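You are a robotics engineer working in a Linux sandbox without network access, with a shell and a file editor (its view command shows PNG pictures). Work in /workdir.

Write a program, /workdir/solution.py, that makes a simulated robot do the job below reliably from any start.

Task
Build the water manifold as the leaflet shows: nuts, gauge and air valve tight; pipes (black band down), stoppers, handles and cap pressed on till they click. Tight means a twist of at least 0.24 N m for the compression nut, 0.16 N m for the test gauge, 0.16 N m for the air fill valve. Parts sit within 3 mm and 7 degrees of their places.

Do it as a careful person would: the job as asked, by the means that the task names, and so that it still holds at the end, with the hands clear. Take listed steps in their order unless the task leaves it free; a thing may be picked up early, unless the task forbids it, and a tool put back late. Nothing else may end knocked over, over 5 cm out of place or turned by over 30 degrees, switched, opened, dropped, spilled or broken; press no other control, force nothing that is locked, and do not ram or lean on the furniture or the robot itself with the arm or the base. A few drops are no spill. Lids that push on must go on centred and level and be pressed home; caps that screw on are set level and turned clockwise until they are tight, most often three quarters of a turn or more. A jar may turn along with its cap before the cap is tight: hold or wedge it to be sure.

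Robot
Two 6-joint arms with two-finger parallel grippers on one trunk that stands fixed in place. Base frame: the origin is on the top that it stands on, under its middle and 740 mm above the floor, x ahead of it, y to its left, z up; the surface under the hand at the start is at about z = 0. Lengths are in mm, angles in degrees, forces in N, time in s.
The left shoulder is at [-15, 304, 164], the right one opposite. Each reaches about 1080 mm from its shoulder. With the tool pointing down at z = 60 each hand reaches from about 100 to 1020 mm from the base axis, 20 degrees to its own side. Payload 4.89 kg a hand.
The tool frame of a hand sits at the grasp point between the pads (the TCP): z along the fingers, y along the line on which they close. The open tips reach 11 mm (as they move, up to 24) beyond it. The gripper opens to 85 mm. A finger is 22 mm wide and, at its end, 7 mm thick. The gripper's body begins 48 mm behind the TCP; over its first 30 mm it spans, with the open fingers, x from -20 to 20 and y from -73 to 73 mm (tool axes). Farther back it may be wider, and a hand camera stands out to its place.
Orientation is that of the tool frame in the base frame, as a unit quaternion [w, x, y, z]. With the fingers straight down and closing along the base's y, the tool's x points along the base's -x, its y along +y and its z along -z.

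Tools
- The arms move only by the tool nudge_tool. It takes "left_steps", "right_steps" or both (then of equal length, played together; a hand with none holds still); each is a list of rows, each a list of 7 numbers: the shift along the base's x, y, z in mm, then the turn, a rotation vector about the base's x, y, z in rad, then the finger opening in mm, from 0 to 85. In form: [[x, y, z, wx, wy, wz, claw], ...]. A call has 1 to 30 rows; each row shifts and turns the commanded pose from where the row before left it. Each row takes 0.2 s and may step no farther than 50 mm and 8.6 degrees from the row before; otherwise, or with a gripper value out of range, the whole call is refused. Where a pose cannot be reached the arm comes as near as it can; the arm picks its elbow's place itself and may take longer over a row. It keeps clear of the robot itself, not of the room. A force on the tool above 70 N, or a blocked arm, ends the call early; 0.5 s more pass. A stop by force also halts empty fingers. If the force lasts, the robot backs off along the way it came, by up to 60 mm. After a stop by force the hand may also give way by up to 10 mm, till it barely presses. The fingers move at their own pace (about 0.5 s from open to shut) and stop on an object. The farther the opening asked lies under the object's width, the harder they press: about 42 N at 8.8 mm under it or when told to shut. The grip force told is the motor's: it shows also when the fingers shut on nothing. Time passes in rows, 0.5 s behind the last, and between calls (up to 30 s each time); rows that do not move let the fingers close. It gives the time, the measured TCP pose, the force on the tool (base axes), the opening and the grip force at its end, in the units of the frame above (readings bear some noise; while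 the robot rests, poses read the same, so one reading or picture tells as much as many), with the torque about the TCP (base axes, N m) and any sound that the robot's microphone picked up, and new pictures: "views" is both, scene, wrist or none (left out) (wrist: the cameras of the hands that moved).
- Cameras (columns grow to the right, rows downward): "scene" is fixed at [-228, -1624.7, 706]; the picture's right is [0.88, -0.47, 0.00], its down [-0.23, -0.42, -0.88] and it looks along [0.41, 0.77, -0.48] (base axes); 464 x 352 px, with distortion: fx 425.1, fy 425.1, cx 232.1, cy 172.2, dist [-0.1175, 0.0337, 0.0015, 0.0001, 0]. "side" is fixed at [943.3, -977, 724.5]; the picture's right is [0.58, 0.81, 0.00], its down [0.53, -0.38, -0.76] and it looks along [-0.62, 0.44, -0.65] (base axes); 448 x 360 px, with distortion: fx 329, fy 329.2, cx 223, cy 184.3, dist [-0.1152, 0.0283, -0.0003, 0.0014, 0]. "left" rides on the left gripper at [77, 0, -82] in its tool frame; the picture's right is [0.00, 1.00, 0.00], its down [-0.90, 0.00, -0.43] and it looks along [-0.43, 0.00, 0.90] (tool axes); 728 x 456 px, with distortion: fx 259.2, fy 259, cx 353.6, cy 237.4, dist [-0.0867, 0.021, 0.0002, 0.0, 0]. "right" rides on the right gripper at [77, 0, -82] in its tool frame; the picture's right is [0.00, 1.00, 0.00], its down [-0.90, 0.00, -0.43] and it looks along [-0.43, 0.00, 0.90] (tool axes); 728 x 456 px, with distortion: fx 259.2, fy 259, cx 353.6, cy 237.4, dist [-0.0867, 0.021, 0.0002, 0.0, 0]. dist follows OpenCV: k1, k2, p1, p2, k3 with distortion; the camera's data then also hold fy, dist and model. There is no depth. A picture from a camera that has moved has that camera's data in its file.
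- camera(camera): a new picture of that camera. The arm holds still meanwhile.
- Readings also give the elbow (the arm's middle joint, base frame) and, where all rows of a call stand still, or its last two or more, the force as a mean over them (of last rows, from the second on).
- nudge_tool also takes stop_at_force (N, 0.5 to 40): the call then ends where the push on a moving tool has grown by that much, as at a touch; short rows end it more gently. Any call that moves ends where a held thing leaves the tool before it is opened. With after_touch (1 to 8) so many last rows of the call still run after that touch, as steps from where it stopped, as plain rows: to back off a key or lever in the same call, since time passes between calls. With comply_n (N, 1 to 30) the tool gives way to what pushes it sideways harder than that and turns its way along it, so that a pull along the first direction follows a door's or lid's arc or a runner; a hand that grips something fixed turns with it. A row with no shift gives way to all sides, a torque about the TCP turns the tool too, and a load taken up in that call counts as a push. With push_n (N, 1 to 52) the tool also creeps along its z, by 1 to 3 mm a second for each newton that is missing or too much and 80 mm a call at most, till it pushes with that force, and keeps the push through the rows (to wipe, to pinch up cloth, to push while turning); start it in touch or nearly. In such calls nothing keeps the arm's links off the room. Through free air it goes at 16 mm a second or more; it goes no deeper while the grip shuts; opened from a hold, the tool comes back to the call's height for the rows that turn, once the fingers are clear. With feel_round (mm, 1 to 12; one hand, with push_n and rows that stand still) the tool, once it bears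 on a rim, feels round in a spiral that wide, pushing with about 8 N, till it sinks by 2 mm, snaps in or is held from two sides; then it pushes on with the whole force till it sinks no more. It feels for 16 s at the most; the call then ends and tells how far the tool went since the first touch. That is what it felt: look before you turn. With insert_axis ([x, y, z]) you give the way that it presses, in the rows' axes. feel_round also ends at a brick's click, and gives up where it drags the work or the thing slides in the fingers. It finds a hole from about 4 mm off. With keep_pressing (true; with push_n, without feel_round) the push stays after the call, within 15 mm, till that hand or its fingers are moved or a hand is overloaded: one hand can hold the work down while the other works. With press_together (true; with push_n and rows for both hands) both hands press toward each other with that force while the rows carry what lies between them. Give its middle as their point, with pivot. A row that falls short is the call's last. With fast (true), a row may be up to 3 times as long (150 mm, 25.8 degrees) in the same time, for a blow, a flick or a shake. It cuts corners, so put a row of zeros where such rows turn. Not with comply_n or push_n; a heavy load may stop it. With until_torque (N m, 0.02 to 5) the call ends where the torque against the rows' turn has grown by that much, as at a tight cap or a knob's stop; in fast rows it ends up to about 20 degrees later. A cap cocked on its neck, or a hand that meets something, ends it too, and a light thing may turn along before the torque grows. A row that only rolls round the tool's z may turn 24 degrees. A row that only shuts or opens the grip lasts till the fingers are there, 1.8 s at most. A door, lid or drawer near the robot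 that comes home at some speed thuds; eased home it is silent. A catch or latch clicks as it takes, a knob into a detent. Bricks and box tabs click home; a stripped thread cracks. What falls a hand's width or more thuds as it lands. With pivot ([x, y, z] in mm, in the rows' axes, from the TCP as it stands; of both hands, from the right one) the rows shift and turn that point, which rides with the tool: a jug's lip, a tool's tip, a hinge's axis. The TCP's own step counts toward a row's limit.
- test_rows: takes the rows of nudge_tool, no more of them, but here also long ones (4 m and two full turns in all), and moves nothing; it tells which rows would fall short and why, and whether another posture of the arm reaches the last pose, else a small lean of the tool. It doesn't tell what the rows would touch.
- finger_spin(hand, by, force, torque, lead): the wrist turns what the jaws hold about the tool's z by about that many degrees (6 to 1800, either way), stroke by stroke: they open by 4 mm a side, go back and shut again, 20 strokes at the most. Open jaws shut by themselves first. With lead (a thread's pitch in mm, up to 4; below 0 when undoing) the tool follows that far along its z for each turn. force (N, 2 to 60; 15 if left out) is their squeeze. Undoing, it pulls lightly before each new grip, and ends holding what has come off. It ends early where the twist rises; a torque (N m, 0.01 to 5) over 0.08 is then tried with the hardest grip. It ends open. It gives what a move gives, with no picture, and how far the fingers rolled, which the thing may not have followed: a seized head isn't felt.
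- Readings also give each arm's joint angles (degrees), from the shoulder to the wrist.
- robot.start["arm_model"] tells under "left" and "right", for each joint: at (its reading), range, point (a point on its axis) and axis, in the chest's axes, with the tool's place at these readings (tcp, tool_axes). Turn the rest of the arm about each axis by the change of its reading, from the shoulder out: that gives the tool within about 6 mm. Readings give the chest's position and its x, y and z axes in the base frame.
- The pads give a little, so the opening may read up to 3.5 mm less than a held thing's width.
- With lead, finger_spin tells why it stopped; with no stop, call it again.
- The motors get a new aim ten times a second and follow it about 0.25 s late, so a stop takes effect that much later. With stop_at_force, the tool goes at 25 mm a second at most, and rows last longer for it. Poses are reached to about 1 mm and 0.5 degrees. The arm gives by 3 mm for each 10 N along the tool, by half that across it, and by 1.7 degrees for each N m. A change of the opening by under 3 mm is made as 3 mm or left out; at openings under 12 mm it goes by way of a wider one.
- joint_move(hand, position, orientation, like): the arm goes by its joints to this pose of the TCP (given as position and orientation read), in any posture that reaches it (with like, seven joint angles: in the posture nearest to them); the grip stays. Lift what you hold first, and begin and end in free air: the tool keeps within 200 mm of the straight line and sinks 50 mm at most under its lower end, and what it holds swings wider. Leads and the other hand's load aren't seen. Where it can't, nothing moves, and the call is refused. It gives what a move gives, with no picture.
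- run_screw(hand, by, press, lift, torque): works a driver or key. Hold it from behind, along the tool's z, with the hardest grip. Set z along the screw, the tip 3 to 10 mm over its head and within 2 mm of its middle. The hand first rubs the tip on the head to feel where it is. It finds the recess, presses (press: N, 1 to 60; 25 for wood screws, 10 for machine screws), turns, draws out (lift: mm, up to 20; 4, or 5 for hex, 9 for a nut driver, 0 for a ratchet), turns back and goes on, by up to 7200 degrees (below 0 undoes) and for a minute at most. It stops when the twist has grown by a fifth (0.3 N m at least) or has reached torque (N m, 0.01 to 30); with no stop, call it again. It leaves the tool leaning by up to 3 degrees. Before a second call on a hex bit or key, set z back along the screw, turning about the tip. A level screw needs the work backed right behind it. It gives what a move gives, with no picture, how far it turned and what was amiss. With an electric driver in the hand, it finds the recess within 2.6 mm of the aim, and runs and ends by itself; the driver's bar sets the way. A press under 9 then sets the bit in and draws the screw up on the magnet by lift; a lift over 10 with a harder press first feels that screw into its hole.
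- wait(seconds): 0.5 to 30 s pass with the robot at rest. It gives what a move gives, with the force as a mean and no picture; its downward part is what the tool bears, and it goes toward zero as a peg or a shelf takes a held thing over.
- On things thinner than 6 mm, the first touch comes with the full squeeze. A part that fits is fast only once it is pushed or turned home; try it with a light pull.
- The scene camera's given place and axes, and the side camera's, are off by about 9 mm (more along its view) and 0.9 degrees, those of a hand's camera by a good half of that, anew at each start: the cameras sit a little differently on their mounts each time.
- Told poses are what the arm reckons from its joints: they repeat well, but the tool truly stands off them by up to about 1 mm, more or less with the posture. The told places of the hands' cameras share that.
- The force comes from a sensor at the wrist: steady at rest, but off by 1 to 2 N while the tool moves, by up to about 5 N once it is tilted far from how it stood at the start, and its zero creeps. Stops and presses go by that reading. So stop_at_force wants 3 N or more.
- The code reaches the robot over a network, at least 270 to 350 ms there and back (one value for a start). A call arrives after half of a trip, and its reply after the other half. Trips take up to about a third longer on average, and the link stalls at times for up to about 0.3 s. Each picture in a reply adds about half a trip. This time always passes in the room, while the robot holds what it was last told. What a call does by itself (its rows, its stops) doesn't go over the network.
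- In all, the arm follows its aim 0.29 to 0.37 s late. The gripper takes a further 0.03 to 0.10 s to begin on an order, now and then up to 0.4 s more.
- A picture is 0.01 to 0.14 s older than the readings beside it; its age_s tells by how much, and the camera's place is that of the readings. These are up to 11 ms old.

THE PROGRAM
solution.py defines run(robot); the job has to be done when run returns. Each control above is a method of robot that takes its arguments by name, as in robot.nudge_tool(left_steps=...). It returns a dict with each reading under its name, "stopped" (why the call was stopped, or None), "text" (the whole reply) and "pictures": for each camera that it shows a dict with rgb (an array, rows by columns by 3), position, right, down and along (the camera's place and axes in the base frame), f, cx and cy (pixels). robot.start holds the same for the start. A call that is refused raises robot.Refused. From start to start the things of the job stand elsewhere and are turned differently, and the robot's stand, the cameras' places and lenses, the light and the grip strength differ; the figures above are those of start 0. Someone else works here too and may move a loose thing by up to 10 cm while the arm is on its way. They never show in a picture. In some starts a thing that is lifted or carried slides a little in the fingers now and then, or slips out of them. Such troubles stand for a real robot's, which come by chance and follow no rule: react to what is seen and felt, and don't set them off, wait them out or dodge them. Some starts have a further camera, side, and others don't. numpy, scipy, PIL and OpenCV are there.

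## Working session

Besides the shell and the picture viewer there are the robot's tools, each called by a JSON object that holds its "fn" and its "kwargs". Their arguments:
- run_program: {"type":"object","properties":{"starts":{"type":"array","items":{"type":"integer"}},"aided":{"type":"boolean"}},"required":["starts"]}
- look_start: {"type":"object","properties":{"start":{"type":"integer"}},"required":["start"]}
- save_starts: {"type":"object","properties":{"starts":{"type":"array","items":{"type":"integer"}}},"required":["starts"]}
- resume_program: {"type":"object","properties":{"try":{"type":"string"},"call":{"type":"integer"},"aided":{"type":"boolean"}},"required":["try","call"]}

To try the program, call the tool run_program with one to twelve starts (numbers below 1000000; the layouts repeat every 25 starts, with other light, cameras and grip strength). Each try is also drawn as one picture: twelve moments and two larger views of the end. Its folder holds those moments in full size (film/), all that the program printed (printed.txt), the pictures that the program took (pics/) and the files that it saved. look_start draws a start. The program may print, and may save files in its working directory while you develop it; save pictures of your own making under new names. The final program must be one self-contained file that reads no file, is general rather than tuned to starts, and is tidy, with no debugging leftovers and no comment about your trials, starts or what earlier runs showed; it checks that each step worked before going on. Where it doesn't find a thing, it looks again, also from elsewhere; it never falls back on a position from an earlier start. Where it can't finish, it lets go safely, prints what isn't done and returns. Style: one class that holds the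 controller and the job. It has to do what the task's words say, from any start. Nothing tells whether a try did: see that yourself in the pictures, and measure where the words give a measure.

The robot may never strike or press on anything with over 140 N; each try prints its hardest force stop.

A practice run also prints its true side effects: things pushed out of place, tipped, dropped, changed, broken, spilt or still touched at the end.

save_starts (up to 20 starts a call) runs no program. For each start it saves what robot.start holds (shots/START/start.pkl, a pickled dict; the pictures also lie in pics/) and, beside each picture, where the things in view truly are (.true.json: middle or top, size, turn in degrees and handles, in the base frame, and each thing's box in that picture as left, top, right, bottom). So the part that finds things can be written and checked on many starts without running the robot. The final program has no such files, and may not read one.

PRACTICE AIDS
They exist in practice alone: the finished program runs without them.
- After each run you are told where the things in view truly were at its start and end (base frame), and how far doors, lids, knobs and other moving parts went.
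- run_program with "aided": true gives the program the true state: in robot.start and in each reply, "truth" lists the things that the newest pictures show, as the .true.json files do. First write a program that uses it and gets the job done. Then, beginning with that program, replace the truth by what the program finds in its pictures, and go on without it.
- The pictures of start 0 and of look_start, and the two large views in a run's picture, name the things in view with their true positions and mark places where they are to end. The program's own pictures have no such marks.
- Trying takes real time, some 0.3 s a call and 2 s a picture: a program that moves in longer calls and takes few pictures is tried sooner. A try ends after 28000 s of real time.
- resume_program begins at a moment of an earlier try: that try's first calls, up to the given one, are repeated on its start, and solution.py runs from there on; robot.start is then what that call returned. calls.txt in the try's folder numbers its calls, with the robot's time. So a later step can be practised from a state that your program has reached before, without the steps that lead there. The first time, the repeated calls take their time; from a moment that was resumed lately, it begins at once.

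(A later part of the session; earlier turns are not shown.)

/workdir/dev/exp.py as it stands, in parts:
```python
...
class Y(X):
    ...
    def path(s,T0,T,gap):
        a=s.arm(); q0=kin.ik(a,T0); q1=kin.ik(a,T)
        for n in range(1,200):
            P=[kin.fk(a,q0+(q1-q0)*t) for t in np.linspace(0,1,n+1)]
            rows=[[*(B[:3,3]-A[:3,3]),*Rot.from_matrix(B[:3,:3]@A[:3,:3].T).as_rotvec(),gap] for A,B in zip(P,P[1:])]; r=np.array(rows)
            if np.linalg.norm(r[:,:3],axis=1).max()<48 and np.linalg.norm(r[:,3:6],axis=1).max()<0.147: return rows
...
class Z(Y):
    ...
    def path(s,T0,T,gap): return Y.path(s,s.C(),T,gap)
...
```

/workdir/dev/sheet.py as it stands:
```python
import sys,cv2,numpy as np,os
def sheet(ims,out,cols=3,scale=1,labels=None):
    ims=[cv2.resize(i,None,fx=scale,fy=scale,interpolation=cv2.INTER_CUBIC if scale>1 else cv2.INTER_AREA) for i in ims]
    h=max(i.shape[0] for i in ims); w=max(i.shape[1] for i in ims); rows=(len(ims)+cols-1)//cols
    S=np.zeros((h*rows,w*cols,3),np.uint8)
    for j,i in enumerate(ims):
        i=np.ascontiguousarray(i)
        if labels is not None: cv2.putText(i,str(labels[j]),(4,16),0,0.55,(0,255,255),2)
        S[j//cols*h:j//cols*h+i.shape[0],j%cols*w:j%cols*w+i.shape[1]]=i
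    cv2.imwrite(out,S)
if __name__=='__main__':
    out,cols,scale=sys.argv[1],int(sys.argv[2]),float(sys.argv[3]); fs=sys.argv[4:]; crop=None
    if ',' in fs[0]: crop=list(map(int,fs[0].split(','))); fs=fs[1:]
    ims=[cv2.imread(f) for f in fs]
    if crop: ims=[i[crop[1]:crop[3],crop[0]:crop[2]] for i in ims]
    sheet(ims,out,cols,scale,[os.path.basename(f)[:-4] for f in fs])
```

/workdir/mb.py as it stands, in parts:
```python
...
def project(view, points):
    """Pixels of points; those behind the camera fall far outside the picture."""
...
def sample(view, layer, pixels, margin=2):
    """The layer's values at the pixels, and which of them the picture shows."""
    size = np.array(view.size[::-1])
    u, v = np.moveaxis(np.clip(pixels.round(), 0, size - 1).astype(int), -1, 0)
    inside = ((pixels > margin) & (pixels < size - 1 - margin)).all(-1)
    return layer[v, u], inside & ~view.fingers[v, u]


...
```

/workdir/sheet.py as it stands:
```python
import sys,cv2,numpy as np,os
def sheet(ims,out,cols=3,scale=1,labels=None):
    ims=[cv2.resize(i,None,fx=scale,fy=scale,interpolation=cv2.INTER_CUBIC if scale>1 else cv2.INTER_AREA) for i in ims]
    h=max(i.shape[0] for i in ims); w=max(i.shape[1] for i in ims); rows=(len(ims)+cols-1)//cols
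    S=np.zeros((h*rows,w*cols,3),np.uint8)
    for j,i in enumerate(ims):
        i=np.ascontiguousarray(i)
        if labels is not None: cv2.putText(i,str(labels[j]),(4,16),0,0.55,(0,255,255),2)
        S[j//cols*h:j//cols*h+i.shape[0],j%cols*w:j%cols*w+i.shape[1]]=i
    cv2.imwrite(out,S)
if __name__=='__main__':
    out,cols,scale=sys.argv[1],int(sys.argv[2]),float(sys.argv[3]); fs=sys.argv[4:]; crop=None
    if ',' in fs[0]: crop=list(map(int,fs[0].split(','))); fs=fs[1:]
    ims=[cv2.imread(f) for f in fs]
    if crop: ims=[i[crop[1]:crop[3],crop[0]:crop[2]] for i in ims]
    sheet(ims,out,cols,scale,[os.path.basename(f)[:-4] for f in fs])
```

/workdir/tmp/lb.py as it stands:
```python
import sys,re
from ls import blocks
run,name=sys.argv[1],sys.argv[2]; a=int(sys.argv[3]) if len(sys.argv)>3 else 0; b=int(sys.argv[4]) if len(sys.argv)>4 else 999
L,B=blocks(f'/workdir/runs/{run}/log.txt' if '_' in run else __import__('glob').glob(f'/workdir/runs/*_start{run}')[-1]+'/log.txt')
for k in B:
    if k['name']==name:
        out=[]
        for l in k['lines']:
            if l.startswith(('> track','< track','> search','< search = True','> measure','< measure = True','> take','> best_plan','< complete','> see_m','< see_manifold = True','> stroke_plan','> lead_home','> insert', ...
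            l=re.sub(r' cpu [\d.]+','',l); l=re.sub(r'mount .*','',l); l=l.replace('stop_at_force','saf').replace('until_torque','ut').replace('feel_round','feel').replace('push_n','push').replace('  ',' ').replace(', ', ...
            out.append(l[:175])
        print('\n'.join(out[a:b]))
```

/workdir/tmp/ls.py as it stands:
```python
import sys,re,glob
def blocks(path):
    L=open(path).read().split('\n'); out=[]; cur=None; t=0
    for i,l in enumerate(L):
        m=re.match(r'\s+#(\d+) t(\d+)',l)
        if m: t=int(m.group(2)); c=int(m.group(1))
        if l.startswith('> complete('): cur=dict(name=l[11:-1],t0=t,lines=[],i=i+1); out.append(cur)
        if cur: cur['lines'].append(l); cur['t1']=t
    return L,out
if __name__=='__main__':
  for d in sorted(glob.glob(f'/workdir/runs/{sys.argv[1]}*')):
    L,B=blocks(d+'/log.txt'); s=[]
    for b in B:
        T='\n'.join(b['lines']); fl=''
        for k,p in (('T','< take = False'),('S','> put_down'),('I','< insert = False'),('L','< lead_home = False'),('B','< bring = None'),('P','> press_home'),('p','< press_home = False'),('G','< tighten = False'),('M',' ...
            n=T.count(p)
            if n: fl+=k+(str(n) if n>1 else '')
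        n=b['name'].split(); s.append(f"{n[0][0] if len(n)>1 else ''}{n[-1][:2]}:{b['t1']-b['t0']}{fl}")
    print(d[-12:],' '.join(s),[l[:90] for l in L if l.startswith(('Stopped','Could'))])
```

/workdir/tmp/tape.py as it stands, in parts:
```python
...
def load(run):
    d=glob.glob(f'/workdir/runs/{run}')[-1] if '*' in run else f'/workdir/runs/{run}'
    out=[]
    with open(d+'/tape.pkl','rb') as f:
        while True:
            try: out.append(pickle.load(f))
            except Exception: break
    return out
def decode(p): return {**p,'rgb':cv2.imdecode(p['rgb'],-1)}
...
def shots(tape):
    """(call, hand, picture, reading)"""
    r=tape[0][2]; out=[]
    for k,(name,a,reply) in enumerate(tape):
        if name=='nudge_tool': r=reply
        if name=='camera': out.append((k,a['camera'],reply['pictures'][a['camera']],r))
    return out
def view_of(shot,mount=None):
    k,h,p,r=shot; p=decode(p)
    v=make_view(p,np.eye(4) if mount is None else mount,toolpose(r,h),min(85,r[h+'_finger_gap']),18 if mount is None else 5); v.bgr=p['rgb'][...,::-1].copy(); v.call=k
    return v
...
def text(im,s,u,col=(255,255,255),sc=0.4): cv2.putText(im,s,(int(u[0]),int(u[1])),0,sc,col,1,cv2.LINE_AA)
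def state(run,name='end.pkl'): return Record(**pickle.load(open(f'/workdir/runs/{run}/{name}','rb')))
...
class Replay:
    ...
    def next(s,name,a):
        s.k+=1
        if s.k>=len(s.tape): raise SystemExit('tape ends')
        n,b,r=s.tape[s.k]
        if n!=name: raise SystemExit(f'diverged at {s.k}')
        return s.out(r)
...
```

View /workdir/runs/013_start229/film.png

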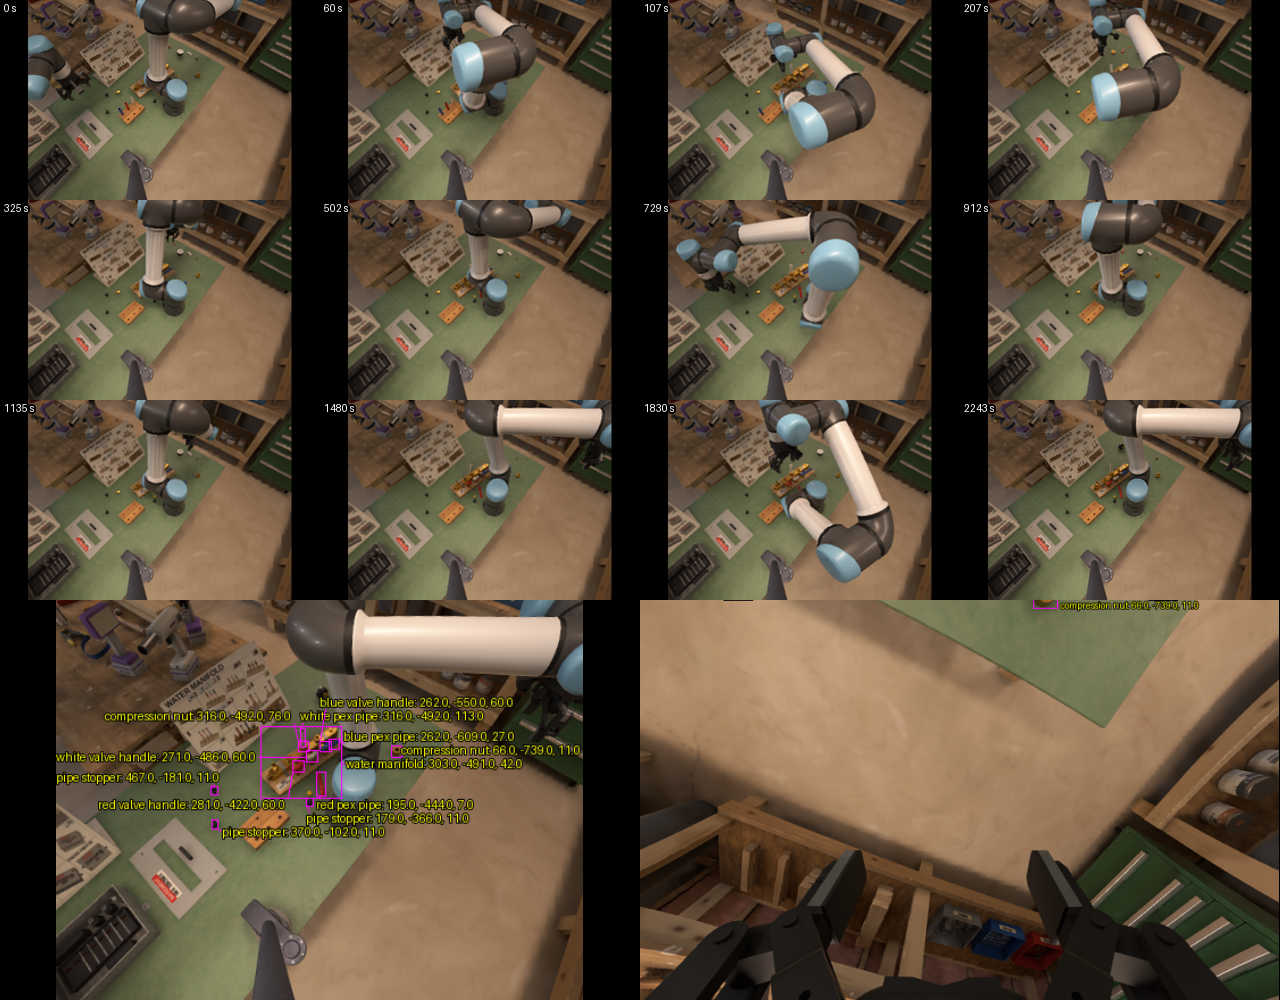

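```bash
cd /workdir/tmp; cat > cr.py <<'E'
from tape import *
cases=[('229',[262,-609,27],87),('231',[215,-20,7],433),('235',[390,-331,16],238),('235',[440,182,19],334),('235',[355,-9,21],407),('236',[370,-8,29],45),('238',[451,34,13],290),('239',[360,-14,65],31),('239',[450,121,7],91),('240',[151,-95,7],32),('240',[243,-173,34],529),('229',[195,-444,7],49)]
ims=[]
for run,c,k0 in cases:
    run='013_start'+run; T=load(run); S=state(run); row=[]
    for s in shots(T):
        if not k0<=s[0]<k0+45: continue
        arm=[a for a in S.arms if a.name==s[1]][0]
        p=s[2]; d=norm(np.array(p['position'])-c)
        row.append((d,s,arm))
    out=[]
    for d,s,arm in sorted(row,key=lambda r:r[0]):
        v=view_of(s,arm.mount); px=project(v,np.array(c,float))
        if sample(v,v.mat,px,40)[1]:
            x0,y0=np.clip(px.astype(int)-55,0,[728-110,456-110]); im=cv2.resize(v.bgr[y0:y0+110,x0:x0+110],None,fx=2,fy=2,interpolation=cv2.INTER_CUBIC)
            text(im,f'{run[-3:]} #{s[0]} d{d:.0f}',(3,12)); out.append(im)
        if len(out)==2: break
    ims+=out+[np.zeros((220,220,3),np.uint8)]*(2-len(out))
cv2.imwrite('cr.png',np.vstack([np.hstack(ims[i:i+6]) for i in range(0,24,6)]))
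E
OMP_NUM_THREADS=1 python3 cr.py
```

```text
(no output)
```

View /workdir/tmp/cr.png

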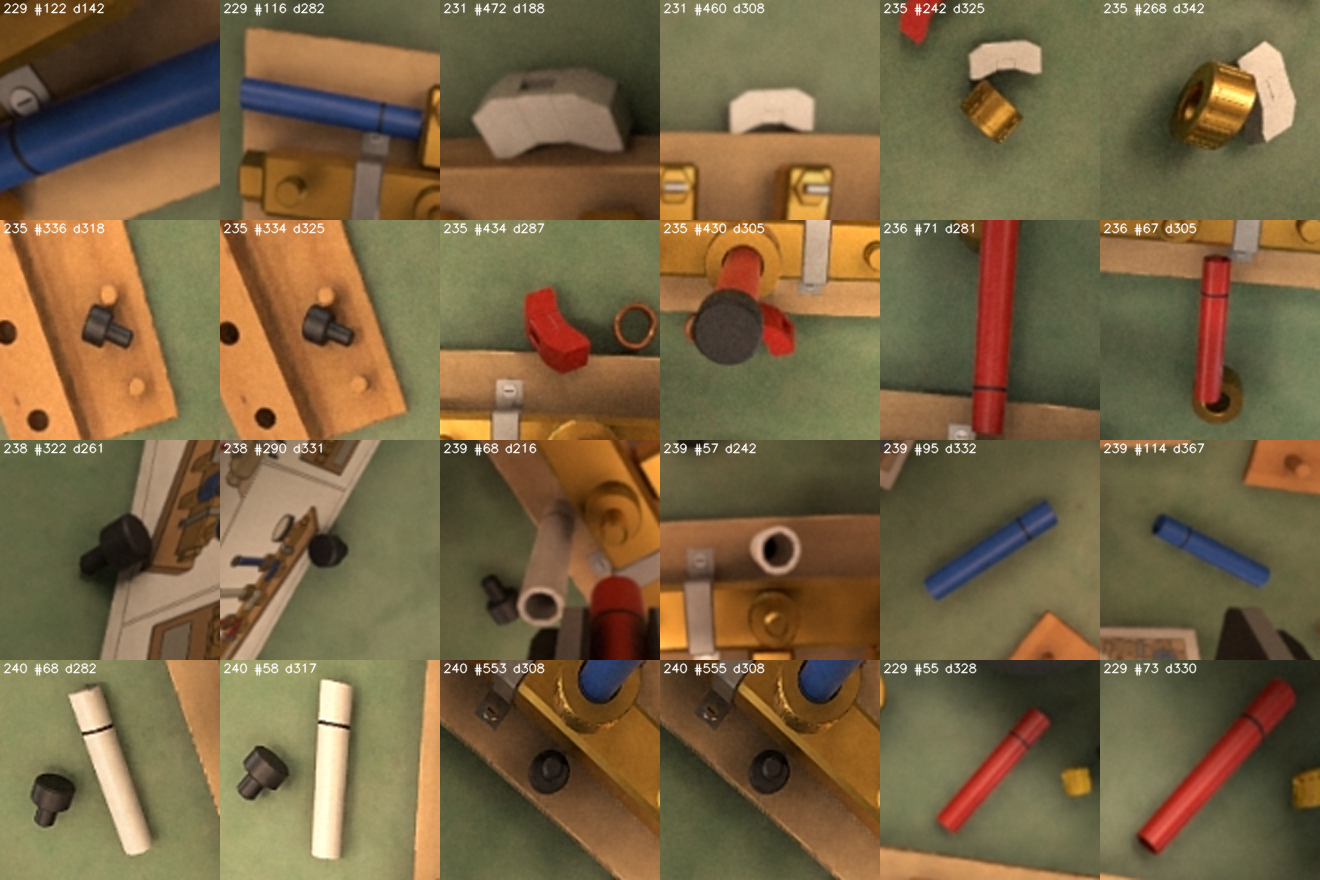

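```bash
cd /workdir/tmp; f(){ python3 lb.py "$1" "$2" | grep -E "best_plan|measured|DROP|SKIP|= False|= None|put_down|feel|left the" | cut -c1-190 | head -${3:-16}; echo; }; f 231 "red ring" 24; f 231 gauge 9; f 230 "red nut"; f 230 "blue nut" 20; f 235 "white nut"
```

```text
< best_plan = plan right direct=True cost=5.1 w=(20 21.5) copper ring standing [ 141.3 -302.9] dir -1 r346 s1.07 tool [145.3 -299.0 28.4] y45 t35
 measured copper ring standing [ 141.9 -303.9] dir -0 r185 s1.28
DROP copper ring in row 4 of 15
< bring = None
< insert = False
< search = False
< best_plan = plan right direct=True cost=9.6 w=(20 21.5) copper ring lying [ 242. -240.3] dir -5 r336 s1.23 tool [255.5 -241.3 24.9] y-5 t55
 measured copper ring lying [ 241.4 -240.3] dir 178 r181 s1.21
< bring = None
> put_down()
< insert = False
< best_plan = plan right direct=False cost=7.8 w=(20 21.5) copper ring lying [ 130. -125.] dir -100 r181 s1.21 tool [130.0 -125.2 26.7] y-100 t2 rest [126.4 -128.0 10.3 y130.0
 measured copper ring lying [ 129.9 -123.7] dir 78 r176 s1.21
> put_down([126.4 -128.0 10.3 y130.0])
< best_plan = plan right direct=True cost=8.7 w=(20 21.5) copper ring lying [ 130. -125.] dir 40 r176 s1.21 tool [134.5 -121.2 28.2] y40 t35
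 measured copper ring lying [ 128.7 -125.8] dir -135 r180 s1.12
< bring = None
> put_down()
< insert = False
< best_plan = plan right direct=False cost=7.5 w=(20 21.5) copper ring lying [ 130. -125.] dir -140 r180 s1.12 tool [129.8 -125.1 26.7] y-140 t2 rest [126.4 -128.0 10.3 y130.0
 measured copper ring lying [ 131. -123.8] dir -144 r176 s1.25
> put_down([126.4 -128.0 10.3 y130.0])
< best_plan = plan right direct=True cost=7.4 w=(20 21.5) copper ring lying [ 130. -125.] dir 40 r176 s1.25 tool [134.5 -121.2 28.2] y40 t35
 measured copper ring lying [ 129.8 -125.5] dir -141 r180 s1.17

< best_plan = plan right direct=True cost=2.0 w=(49.5 52) white gauge standing [ 202.3 -233.4] dir -4 r297 s1.08 tool [202.1 -233.7 48.5] y45 t12
 measured white gauge standing [ 201.6 -233.4] dir -1 r214 s1.31
DROP white gauge in row 12 of 13
< bring = None
< insert = False
< best_plan = plan right direct=True cost=0.8 w=(49.5 52) white gauge standing [442.3 -87.9] dir 2 r372 s0.93 tool [442.1 -87.9 47.0] y0 t2
< measure = False
 measured white gauge standing [442.3 -87.9] dir 2 rinf s0.93
< take = False

< best_plan = plan right direct=True cost=6.6 w=(31.3 34) brass nut standing [ 178.5 -535.9] dir 1 r188 s1.32 tool [179.7 -537.0 32.3] y-45 t22
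< park = None
 measured brass nut standing [ 178.3 -536.3] dir -2 r170 s1.39
< lead_home = False
< lead_home = False
> put_down()
< insert = False
< best_plan = plan right direct=True cost=0.7 w=(31.3 34) brass nut standing [145. 90.] dir 23 r170 s1.39 tool [144.9 90.0 30.3] y-15 t2
 measured brass nut standing [143.1 91. ] dir 0 r166 s1.33
< lead_home = False
< lead_home = False
> put_down()
< insert = False
< best_plan = plan right direct=True cost=0.6 w=(31.3 34) brass nut standing [145. 90.] dir -5 r166 s1.33 tool [144.9 90.0 30.3] y-15 t2
 measured brass nut standing [145.5 90.1] dir 2 r167 s1.31

< best_plan = plan left direct=True cost=11.9 w=(31.3 34) brass nut lying [ 279.9 -256. ] dir -90 r344 s1.23 tool [280.0 -264.4 31.6] y-90 t35
< park = None
 measured brass nut lying [ 279.8 -255.3] dir 88 r163 s1.19
< bring = None
> put_down()
DROP brass nut in row 1 of 18
< insert = False
< best_plan = plan left direct=True cost=7.6 w=(31.3 34) brass nut lying [ 283.1 -254. ] dir -90 r311 s1.23 tool [283.0 -262.4 31.6] y-90 t35
 measured brass nut lying [ 282.1 -253.3] dir 89 r164 s1.19
< bring = None
> put_down()
< insert = False
< best_plan = plan left direct=True cost=6.4 w=(31.3 34) brass nut lying [ 365. -320.] dir 60 r164 s1.19 tool [369.2 -312.8 31.6] y-120 t-35
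 measured brass nut lying [ 362.8 -322. ] dir -119 r164 s1.26
< bring = None
> put_down()
< insert = False
< best_plan = plan left direct=False cost=6.0 w=(31.3 34) brass nut lying [ 365. -320.] dir -120 r164 s1.26 tool [363.5 -322.6 30.0] y-120 t2 rest [143.1 100.7 15.7 y10.0] lyi
 measured brass nut lying [ 364.3 -318.5] dir 61 r158 s1.21
> put_down([143.1 100.7 15.7 y10.0])

< best_plan = plan right direct=True cost=1.0 w=(31.3 34) brass nut standing [ 399.2 -244.1] dir -1 r169 s1.39 tool [399.3 -244.2 30.3] y-240 t2
 measured brass nut standing [ 399.4 -244.4] dir 3 r184 s1.42
< lead_home = False
< lead_home = False
> put_down()
< insert = False
< best_plan = plan right direct=True cost=0.5 w=(31.3 34) brass nut standing [130. 95.] dir 23 r184 s1.42 tool [130.1 94.9 30.3] y-225 t2
 measured brass nut standing [130.2 95.3] dir -4 r185 s1.32
< lead_home = False
< lead_home = False
> put_down()
< insert = False
< best_plan = plan right direct=True cost=0.5 w=(31.3 34) brass nut standing [130. 95.] dir 1 r185 s1.32 tool [130.1 94.9 30.3] y-225 t2
 measured brass nut standing [132.3 94.4] dir -1 r184 s1.33
```

```bash
cd /workdir/tmp; python3 lb.py 235 "white nut" 7 52;  python3 lb.py 235 "white nut" | tail -12; echo; python3 lb.py 230 "red nut" | grep -A7 "< bring = \[" | head -28
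```

```text
  #158 t317 r 1r g0 [399.7 -243.5 30.5] y-240 t2 31.6 F [0.2 0.3 0.4] Tz 0.02
  #159 t318 r 2r g0 [400.1 -243.7 55.8] y-240 t2 31.6 F [0.1 0.3 -0.8] Tz -0.01
  #160 t320 r 6r g0 [297.0 -84.4 234.2] y-227 t2 31.6 F [0.3 0.4 -0.6] Tz 0.0
  #161 picture
 manifold [285.2 -85.0 0.0 y-91.8] 
  #162 t322 r 1r g0 [297.5 -84.5 194.3] y-227 t2 31.6 F [0.1 0.4 -0.2] Tz 0.0
< bring = [297.3 -84.9 188.5 y-46.8]
  #163 t324 r 9r g0 saf=4 [297.8 -84.2 178.5] y-227 t2 31.6 F [0.2 0.5 0.2] Tz 0.01
  #164 t326 r 14r g0 saf=8 [298.4 -84.1 170.4] y-227 t2 31.6 F [0.4 0.3 1.3] Tz 0.0 STOP stopped in row 4 (right hand): the force on the tool changed by as much as was asked; 
< lead_home = False
  #165 t327 r 2r g0 [296.8 -85.0 233.7] y-227 t2 31.6 F [0.3 0.7 -0.7] Tz 0.0
  #166 t328 r 1r g0 [296.8 -84.9 233.5] y-227 t2 31.6 F [0.0 0.6 -0.6] Tz -0.01
  #167 picture
 manifold [285.3 -85.0 0.0 y-91.8] 
  #168 t330 r 1r g0 [296.8 -84.8 194.4] y-227 t2 31.6 F [0.2 0.6 0.1] Tz 0.02
  #169 t331 r 1r g0 [297.8 -85.1 194.3] y-227 t2 31.6 F [-0.3 0.7 -0.2] Tz 0.01
< bring = [297.4 -84.9 188.5 y-46.8]
  #170 t334 r 9r g0 saf=4 [297.4 -84.8 178.2] y-227 t2 31.6 F [0.0 0.6 0.0] Tz 0.01
  #171 t336 r 14r g0 saf=8 [297.5 -84.8 170.1] y-227 t2 31.6 F [-0.2 0.4 -0.4] Tz -0.01 STOP stopped in row 4 (right hand): the force on the tool changed by as much as was ask
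< lead_home = False
  #172 t337 r 2r g0 [297.0 -85.1 233.5] y-227 t2 31.6 F [0.1 0.0 -0.5] Tz -0.01
> put_down()
  #173 t340 r 9r g0 [129.3 95.4 75.2] y-220 t2 31.6 F [0.2 0.3 0.1] Tz 0.0
  #174 t341 r 1r g0 [129.2 94.8 40.1] y-220 t2 31.6 F [-0.4 0.5 0.1] Tz 0.02
  #175 t344 r 6r g0 saf=3.5 [129.2 95.3 30.7] y-220 t2 31.6 F [0.1 0.6 1.1] Tz 0.01 STOP stopped in row 6 (right hand): the force on the tool changed by as much as was asked; 
  #176 t345 r 2r g47 [130.3 95.3 75.9] y-220 t2 46.8 F [-0.1 0.5 -0.2] Tz 0.0
< insert = False
< best_plan = plan right direct=True cost=0.5 w=(31.3 34) brass nut standing [130. 95.] dir 23 r184 s1.42 tool [130.1 94.9 30.3] y-225 t2
  #177 t346 r 1r g47 [128.4 96.4 90.0] y-225 t2 46.8 F [0.3 0.3 -0.1] Tz -0.01
  #178 picture
 measured brass nut standing [130.2 95.3] dir -4 r185 s1.32
  #179 t348 r 1r g47 [129.7 96.7 80.0] y-225 t2 46.8 F [-0.2 0.7 0.7] Tz 0.02
  #180 t349 r 1r g47 [128.5 95.7 80.2] y-225 t2 46.8 F [0.3 0.6 0.3] Tz 0.01
  #181 t352 r 11r g47 saf=8 [130.1 94.2 30.9] y-225 t2 46.8 F [0.1 0.5 0.6] Tz 0.01
  #182 t354 r 1r g0 [130.2 94.4 31.2] y-225 t2 31.6 F [0.1 0.5 0.7] Tz 0.0
  #183 t356 r 2r g0 [129.1 94.7 55.8] y-225 t2 31.6 F [0.4 0.4 -1.0] Tz -0.01
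  #184 t359 r 10r g0 [298.6 -85.3 234.8] y-227 t2 31.6 F [0.1 1.1 -0.9] Tz -0.02
  #185 picture
 manifold [285.2 -85.1 0.0 y-91.8] 
  #186 t360 r 1r g0 [298.4 -86.6 195.1] y-227 t2 31.6 F [0.4 0.4 -0.1] Tz 0.01
  #187 t361 r 1r g0 [298.6 -85.4 195.1] y-227 t2 31.6 F [0.1 0.5 -0.3] Tz 0.01
< bring = [298.1 -85.9 189.2 y-46.8]
  #188 t364 r 9r g0 saf=4 [298.6 -85.4 179.5] y-227 t2 31.6 F [0.3 0.6 0.2] Tz 0.01
  #189 t366 r 14r g0 saf=8 [298.7 -84.9 171.0] y-227 t2 31.6 F [0.3 0.5 0.9] Tz 0.01 STOP stopped in row 4 (right hand): the force on the tool changed by as much as was asked;
< lead_home = False
  #206 t392 r 1r g0 [132.1 95.2 30.4] y-225 t2 31.2 F [0.1 0.4 0.3] Tz 0.0
  #207 t393 r 2r g0 [132.0 94.9 55.9] y-225 t2 31.2 F [0.1 0.5 -0.9] Tz -0.01
  #208 t396 r 9r g0 [296.7 -84.5 234.1] y-227 t2 31.2 F [0.1 0.8 -0.4] Tz 0.0
  #209 picture
 manifold [285.1 -84.9 0.0 y-91.8] 
  #210 t398 r 1r g0 [296.7 -85.0 194.9] y-227 t2 31.2 F [0.2 0.5 0.4] Tz 0.01
< bring = [297.1 -84.9 188.4 y-46.8]
  #211 t401 r 9r g0 saf=4 [296.9 -84.7 178.8] y-227 t2 31.2 F [-0.1 0.5 0.2] Tz 0.01
  #212 t404 r 14r g0 saf=8 [297.3 -84.8 112.9] y-227 t2 31.2 F [0.3 0.7 -0.1] Tz 0.01
< lead_home = True
  #213 t406 r 4r g41 [297.1 -84.8 233.9] y-227 t2 40.8 F [-0.1 0.8 -0.3] Tz -0.01
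< insert = True

< bring = [250.5 -188.0 190.5 y128.0]
  #177 t398 r 9r g0 saf=4 [250.7 -188.2 180.4] y-52 t22 31.5 F [-0.5 0.4 -0.9] Tz 0.0
  #178 t400 r 14r g0 saf=8 [250.9 -188.1 172.2] y-52 t22 31.5 F [-0.3 0.7 -0.6] Tz 0.04 STOP stopped in row 4 (right hand): the force on the tool changed by as much as was ask
< lead_home = False
  #179 t401 r 2r g0 [250.2 -188.5 236.4] y-52 t22 31.5 F [-0.5 1.2 -1.8] Tz 0.03
  #180 t402 r 1r g0 [250.2 -188.5 236.2] y-52 t22 31.5 F [-0.4 1.3 -1.4] Tz 0.04
  #181 picture
 manifold [183.2 -183.3 0.0 y-172.0] 
--
< bring = [250.5 -188.2 190.5 y128.0]
  #183 t407 r 9r g0 saf=4 [250.1 -188.3 180.9] y-52 t22 31.5 F [0.1 0.8 -0.5] Tz 0.05
  #184 t408 r 14r g0 saf=8 [250.3 -188.1 172.4] y-52 t22 31.5 F [0.1 1.1 0.3] Tz 0.08 STOP stopped in row 4 (right hand): the force on the tool changed by as much as was asked
< lead_home = False
  #185 t410 r 2r g0 [250.1 -188.2 236.0] y-52 t22 31.5 F [0.0 1.3 -1.5] Tz 0.08
> put_down()
  #186 t413 r 8r g0 [146.4 89.4 77.3] y-20 t22 31.5 F [0.6 0.6 -2.0] Tz 0.06
  #187 t414 r 1r g0 [146.4 88.8 42.3] y-20 t22 31.5 F [0.5 1.2 -0.9] Tz 0.11
--
< bring = [249.8 -186.3 189.6 y158.0]
  #201 t438 r 9r g0 saf=4 [250.4 -185.8 179.3] y-22 t2 31.5 F [-0.3 0.0 -1.1] Tz 0.0
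  #202 t439 r 14r g0 saf=8 [250.7 -185.9 172.0] y-22 t2 31.5 F [-0.1 -0.9 1.2] Tz 0.0 STOP stopped in row 4 (right hand): the force on the tool changed by as much as was asked
< lead_home = False
  #203 t440 r 2r g0 [249.0 -186.4 235.0] y-22 t2 31.5 F [-0.7 -1.0 -0.7] Tz -0.02
  #204 t442 r 1r g0 [249.0 -186.4 234.7] y-22 t2 31.5 F [-0.7 -0.5 -0.7] Tz -0.01
  #205 picture
 manifold [184.0 -183.3 0.0 y-172.0] 
--
< bring = [249.8 -186.5 189.6 y158.0]
```

```bash
cd /workdir/tmp; cat > pv.py <<'E'
from tape import *
# usage: pv.py run:call run:call ...   (first picture at or after call)
ims=[]; cache={}
for a in sys.argv[1:]:
    run,k=a.split(':'); run=os.path.basename(glob.glob(f'/workdir/runs/*_start{run}')[-1])
    if run not in cache: cache[run]=shots(load(run))
    s=next(s for s in cache[run] if s[0]>=int(k)); im=decode(s[2])['rgb'][...,::-1].copy()[:, 44:684]; text(im,f'{run[-3:]} #{s[0]}',(3,12)); ims.append(im[:400])
ims+=[ims[0]*0]*(len(ims)%2)
cv2.imwrite('pv.png',np.vstack([np.hstack(ims[i:i+2]) for i in range(0,len(ims),2)]))
E
f(){ python3 lb.py "$1" "$2" | grep -A2 -E "DROP" | cut -c1-150; }; f 229 gauge; f 231 gauge; f 236 valve; f 239 "red handle"; python3 lb.py 233 valve | grep -E "best_plan|measured|DROP|SKIP|= False|= None|put_down|feel|left the" | cut -c1-190;  OMP_NUM_THREADS=1 python3 pv.py 229:879 231:537 236:453 239:218 233:617 240:213
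```

```text
DROP white gauge in row 4 of 5
  #877 t2161 r 5r g64 [299.2 -626.2 154.1] y-188 t2 64.0 F [-0.3 0.7 1.0] Tz 0.01
  #878 t2162 r 1r g0 [299.2 -626.2 154.0] y-188 t2 0.0 F [-0.3 0.5 1.1] Tz 0.02
DROP white gauge in row 12 of 13
  #535 t1198 r 13r g64 [298.1 -140.2 155.0] y-29 t12 63.7 F [0.8 0.3 -0.2] Tz 0.04
  #536 t1200 r 1r g0 [297.9 -140.2 155.1] y-29 t12 0.0 F [0.5 0.0 -0.1] Tz 0.03
DROP brass valve in row 10 of 20
  #451 t961 r 12r g39 [309.1 74.1 292.5] y-17 t-46 38.9 F [-2.1 -0.5 -0.9] Tz 0.17 HEARD thud
  #452 t963 r 1r g0 [308.6 74.1 292.7] y-17 t-45 0.0 F [-2.1 -0.9 -0.5] Tz 0.21
DROP red handle in row 9 of 23
  #216 t474 r 11r g54 [388.0 -176.8 168.2] y-17 t-23 54.7 F [0.0 -0.6 -2.0] Tz 0.04
  #217 t475 r 1r g0 [388.1 -176.5 168.5] y-17 t-23 0.0 F [-0.3 -0.3 -2.0] Tz 0.02
< best_plan = plan right direct=False cost=9.3 w=(23.2 27) brass valve lying [159.8 -19.1] dir -122 r170 s1.09 tool [163.3 -13.5 26.6] y58 t2 rest [195.3 -42.9 11.7 y-150.0] l
 measured brass valve lying [160.6 -20. ] dir -121 r168 s1.11
> put_down([195.3 -42.9 11.7 y-150.0])
DROP brass valve in row 9 of 15
< best_plan = plan right direct=False cost=8.7 w=(23.2 27) brass valve lying [164.8 -23.3] dir 170 r321 s1.08 tool [171.4 -24.5 26.6] y-190 t2 rest [169.2 -38.3 11.7 y130.0] l
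 measured brass valve lying [166. -24.] dir 172 r172 s1.13
> put_down([169.2 -38.3 11.7 y130.0])
< best_plan = plan right direct=True cost=9.0 w=(23.2 27) brass valve lying [185. -25.] dir 40 r172 s1.13 tool [187.2 -23.2 26.8] y40 t45
 measured brass valve lying [186.8 -23.9] dir 40 r173 s1.05
< see_manifold = False
  #603 t1445 r 1r g0 push=8 feel=3 [336.6 -197.8 84.5] y-236 t-44 26.8 F [-0.5 0.7 4.5] Tz -0.01 STOP stopped in row 1 (right hand): it sank and bears again or is held from tw
< lead_home = False
< see_manifold = False
  #612 t1465 r 1r g0 push=8 feel=5 [342.4 -199.4 84.9] y-236 t-45 26.4 F [-0.6 -0.3 3.8] Tz -0.12 STOP stopped in row 1 (right hand): it sank and bears again or is held from t
< lead_home = False
> put_down()
  #614 t1469 r 19r g0 [248.3 -21.7 212.6] y-241 t-10 0.0 F [-0.3 0.0 1.3] Tz -0.02 STOP stopped in row 7 (right hand): the held thing left the tool; the commanded pose is now 
< insert = False
< search = False
< search = False
SKIP valve no valve is to be found
```

View /workdir/tmp/pv.png

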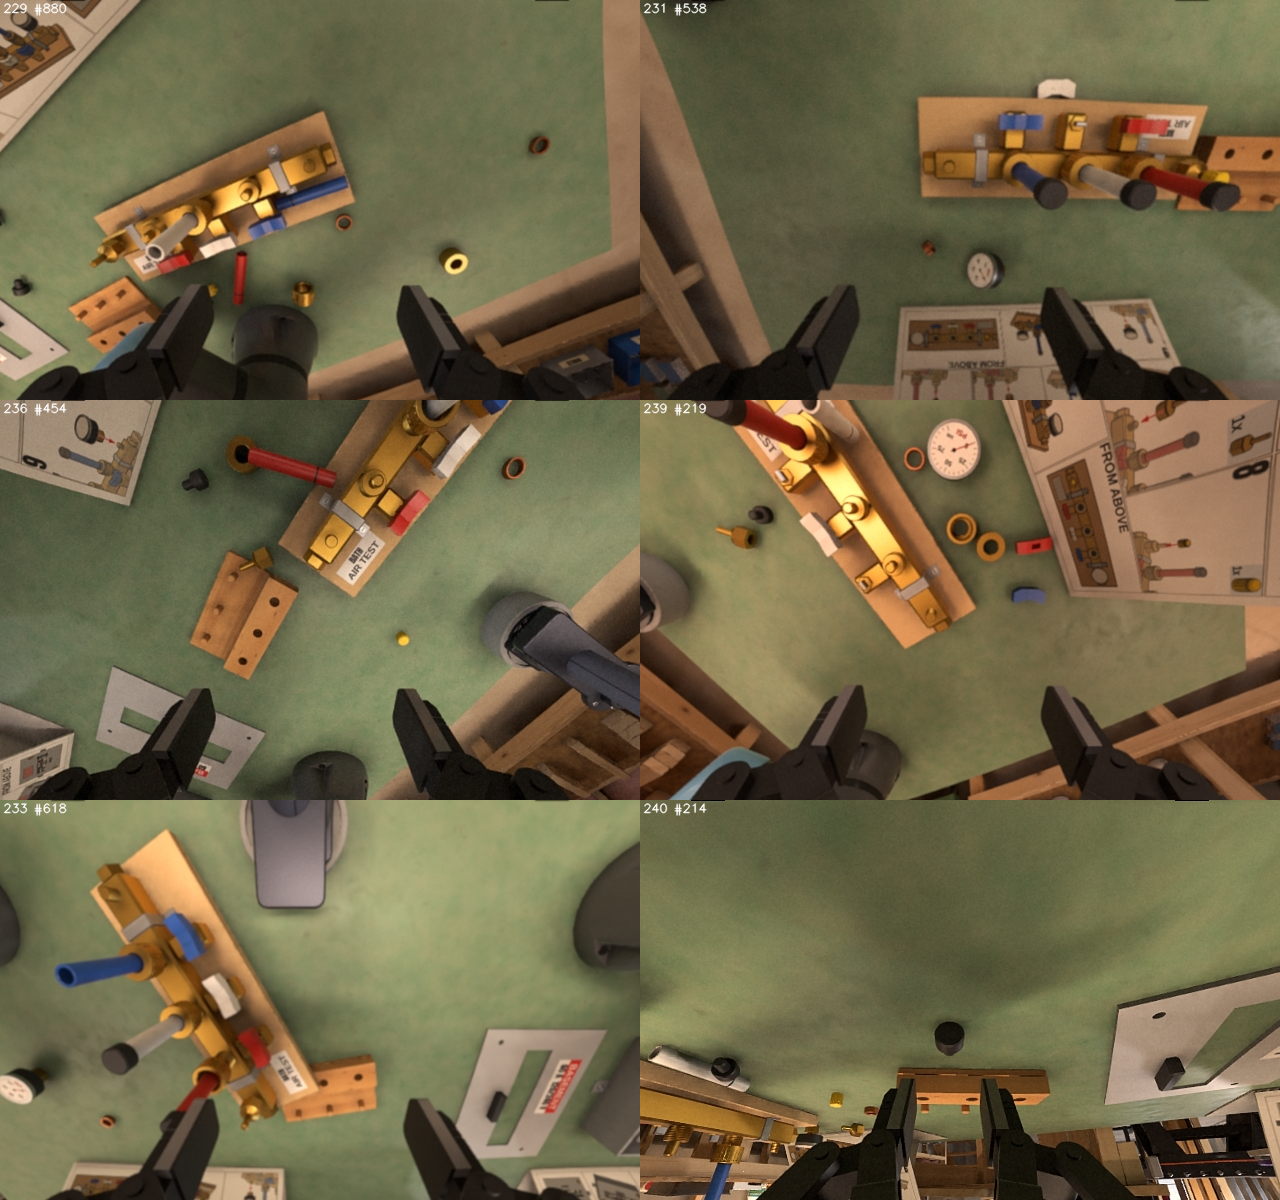

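```bash
cd /workdir/tmp; python3 lb.py 233 valve | sed -n '38,85p' | cut -c1-170; grep -n "passed its limit" ../runs/013_start233/log.txt | cut -c1-140;  python3 lb.py 240 "red stopper" | sed -n '10,44p' | cut -c1-150
```

```text
  #596 picture
  #597 t1431 r 16r g0 [161.8 -183.6 275.4] y-180 t-0 26.8 F [-0.1 -0.1 -0.9] Tz -0.04
  #598 picture
< see_manifold = False
 manifold [198.8 -183.4 0.0 y-175.9] 
  #599 t1435 r 13r g0 [338.9 -198.5 130.8] y-236 t-45 26.8 F [-0.6 0.1 1.9] Tz -0.04
  #600 t1436 r 1r g0 [337.4 -199.6 93.7] y-236 t-46 26.8 F [-2.8 2.4 11.8] Tz -0.06
  #601 t1437 r 1r g0 [337.9 -200.0 93.2] y-236 t-45 26.8 F [-4.4 -0.6 15.8] Tz 0.02
< bring = [338.0 -199.4 85.8 y-55.9]
  #602 t1439 r 7r g0 saf=4 [338.7 -200.1 92.3] y-236 t-44 26.8 F [-0.5 0.4 3.0] Tz -0.01 STOP stopped in row 3 (right hand): the force on the tool changed by as much as w
  #603 t1445 r 1r g0 push=8 feel=3 [336.6 -197.8 84.5] y-236 t-44 26.8 F [-0.5 0.7 4.5] Tz -0.01 STOP stopped in row 1 (right hand): it sank and bears again or is held fr
< lead_home = False
  #604 t1446 r 1r g0 [337.2 -199.8 131.0] y-236 t-45 26.8 F [-0.9 -0.5 2.7] Tz -0.11
  #605 t1448 r 1r g0 [337.3 -199.8 130.9] y-236 t-45 26.8 F [-1.4 -0.2 2.8] Tz -0.16
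  #606 picture
  #607 t1454 r 13r g0 [161.1 -184.1 275.6] y-180 t0 26.8 F [0.2 -0.5 -0.6] Tz -0.03
  #608 picture
< see_manifold = False
 manifold [204.8 -184.6 0.0 y-175.8] 
  #609 t1458 r 13r g0 [343.7 -200.2 130.8] y-236 t-45 26.8 F [-0.7 -0.3 2.5] Tz -0.07
  #610 t1459 r 1r g0 [344.2 -200.4 91.9] y-236 t-45 26.8 F [-1.2 -0.4 4.5] Tz -0.08
< bring = [344.1 -200.2 85.8 y-55.8]
  #611 t1461 r 7r g0 saf=4 [344.3 -200.4 91.8] y-236 t-45 26.8 F [-0.5 -0.5 3.8] Tz -0.08 STOP stopped in row 3 (right hand): the force on the tool changed by as much as 
  #612 t1465 r 1r g0 push=8 feel=5 [342.4 -199.4 84.9] y-236 t-45 26.4 F [-0.6 -0.3 3.8] Tz -0.12 STOP stopped in row 1 (right hand): it sank and bears again or is held f
< lead_home = False
  #613 t1466 r 1r g0 [342.6 -199.8 130.1] y-235 t-45 27.2 F [-3.1 0.0 -11.0] Tz 0.06
> put_down()
  #614 t1469 r 19r g0 [248.3 -21.7 212.6] y-241 t-10 0.0 F [-0.3 0.0 1.3] Tz -0.02 STOP stopped in row 7 (right hand): the held thing left the tool; the commanded pose is
< insert = False
  #615 t1474 r 16r g85 [278.1 -21.9 254.8] y-0 t0 84.8 F [-0.2 -0.3 0.3] Tz -0.06
  #616 picture
  #617 t1477 r 3r g85 [159.3 15.3 254.5] y-0 t-0 84.8 F [0.0 -0.7 -0.9] Tz -0.04
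  #618 picture
  #619 t1482 r 7r g85 [449.8 15.2 254.5] y0 t0 84.8 F [-0.6 0.0 -0.3] Tz -0.02
  #620 picture
  #621 t1486 r 8r g85 [159.2 -185.0 254.2] y-0 t-0 84.8 F [0.0 -1.1 0.3] Tz -0.03
  #622 picture
  #623 t1491 r 7r g85 [449.8 -184.8 254.7] y0 t0 84.8 F [-0.1 -0.4 -0.5] Tz -0.05
  #624 picture
  #625 t1497 r 11r g85 [159.5 195.1 254.6] y0 t0 84.8 F [-0.4 -0.2 0.2] Tz -0.02
  #626 picture
  #627 t1502 r 7r g85 [448.9 195.8 254.5] y0 t0 84.8 F [0.0 -0.5 -0.4] Tz -0.03
  #628 picture
  #629 t1508 r 17r g85 [244.4 -403.6 229.6] y0 t20 84.8 F [0.3 -0.2 0.7] Tz -0.04
  #630 picture
  #631 t1513 r 5r g85 [448.9 -403.6 255.1] y-0 t0 84.8 F [0.2 -0.3 -0.2] Tz -0.02
  #632 picture
  #633 t1518 r 9r g85 [159.9 -624.6 254.5] y0 t-1 84.8 F [-0.6 0.0 0.7] Tz -0.03
1638:   #756 t1803 r 2r g0  -> [165.2 79.3 78.1] yaw 40 tilt 1 gap 50.0 F [-4.2, -3.5, 1.1] Tz -0.02 STOP stopped in row 2 (right hand): the
1640:   #758 t1808 r 1r g0  -> [159.8 74.4 91.4] yaw -241 tilt 1 gap 50.0 F [-0.7, 0.0, -1.9] Tz -0.02 STOP stopped in row 1 (right hand): t
1642:   #760 t1812 r 1r g0  -> [160.8 77.8 77.6] yaw 61 tilt 2 gap 49.6 F [0.5, 0.4, -1.5] Tz -0.03 STOP stopped in row 1 (right hand): the 
  #211 t495 r 17r g34 [110.4 -168.1 229.3] y-248 t55 33.3 F [-3.6 2.1 3.6] Tz 0.22
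  #212 t496 r 1r g0 [110.4 -168.1 229.3] y-248 t55 0.0 F [-3.4 2.3 3.7] Tz 0.17
< bring = None
< insert = False
< best_plan = plan right direct=True cost=8.4 w=(20 21.5) black stopper lying [202.6 158.5] dir 154 r264 s1.26 tool [191.3 164.1 28.2] y-26 t-35
  #213 t502 r 20r g34 [160.5 178.7 77.2] y-27 t-35 34.0 F [-3.1 0.9 3.6] Tz 0.03
  #214 picture
 measured black stopper lying [203.7 158.8] dir 154 r189 s1.28
  #215 t504 r 1r g34 [166.6 176.5 69.9] y-26 t-35 34.0 F [-3.4 1.5 3.1] Tz 0.02
  #216 t507 r 11r g34 saf=8 [191.7 164.8 28.3] y-26 t-35 34.0 F [-2.6 0.8 1.9] Tz 0.03
  #217 t508 r 1r g0 [191.5 164.9 28.6] y-26 t-35 20.7 F [-3.1 0.8 2.7] Tz 0.05
  #218 t509 r 2r g0 [191.1 164.1 53.8] y-26 t-35 20.7 F [-2.3 1.4 1.8] Tz -0.04
  #219 t514 r 17r g0 [136.1 -187.9 229.3] y-8 t55 20.7 F [3.4 -4.3 0.2] Tz -0.53
  #220 picture
 manifold [183.6 -206.4 0.0 y-8.0] 
  #221 t515 r 1r g0 [139.5 -187.7 196.7] y-8 t57 20.7 F [-2.0 -5.7 28.5] Tz -0.44 HEARD snap
< bring = [139.3 -187.6 185.2 y172.0]
  #222 t517 r 14r g0 saf=4 [140.1 -187.6 196.8] y-8 t57 20.7 F [3.6 -3.7 4.0] Tz -0.49 STOP stopped in row 2 (right hand): the force on the tool chang
  #223 t534 r 1r g0 push=8 feel=3 [139.8 -184.9 196.5] y-9 t57 20.7 F [0.0 -4.9 7.6] Tz -0.4
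< lead_home = False
  #224 t535 r 1r g0 [140.1 -187.1 228.6] y-7 t55 20.7 F [3.4 -3.8 -1.0] Tz -0.49
  #225 t536 r 1r g0 [139.6 -187.9 230.9] y-8 t55 20.7 F [2.9 -3.9 -0.9] Tz -0.51
  #226 picture
 manifold [181.2 -206.3 0.0 y-8.1] 
  #227 t538 r 1r g0 [137.2 -187.7 196.4] y-8 t56 20.7 F [0.6 -4.5 23.7] Tz -0.44
< bring = [136.9 -187.3 185.2 y171.9]
  #228 t539 r 14r g0 saf=4 [137.5 -187.7 196.7] y-8 t56 20.7 F [3.3 -3.8 3.1] Tz -0.49 STOP stopped in row 2 (right hand): the force on the tool chang
  #229 t556 r 1r g0 push=8 feel=5 [142.4 -190.3 197.0] y-8 t55 20.7 F [3.9 -1.5 7.1] Tz -0.57
< lead_home = False
  #230 t558 r 1r g0 [136.3 -187.9 228.5] y-8 t55 20.7 F [3.1 -3.2 -0.6] Tz -0.4
> put_down()
  #231 t563 r 20r g0 [150.8 51.6 74.5] y-220 t-35 20.7 F [1.9 -4.0 -1.5] Tz -0.17
  #232 t564 r 1r g0 [150.5 51.1 39.0] y-220 t-35 20.7 F [2.1 -3.1 -0.6] Tz -0.1
  #233 t566 r 6r g0 saf=3.5 [150.9 50.8 29.1] y-220 t-35 20.7 F [2.0 -3.1 -0.3] Tz -0.1 STOP stopped in row 6 (right hand): the force on the tool chan
  #234 t568 r 2r g34 [149.7 50.9 73.8] y-220 t-35 34.3 F [1.5 -3.2 -0.9] Tz -0.15
```

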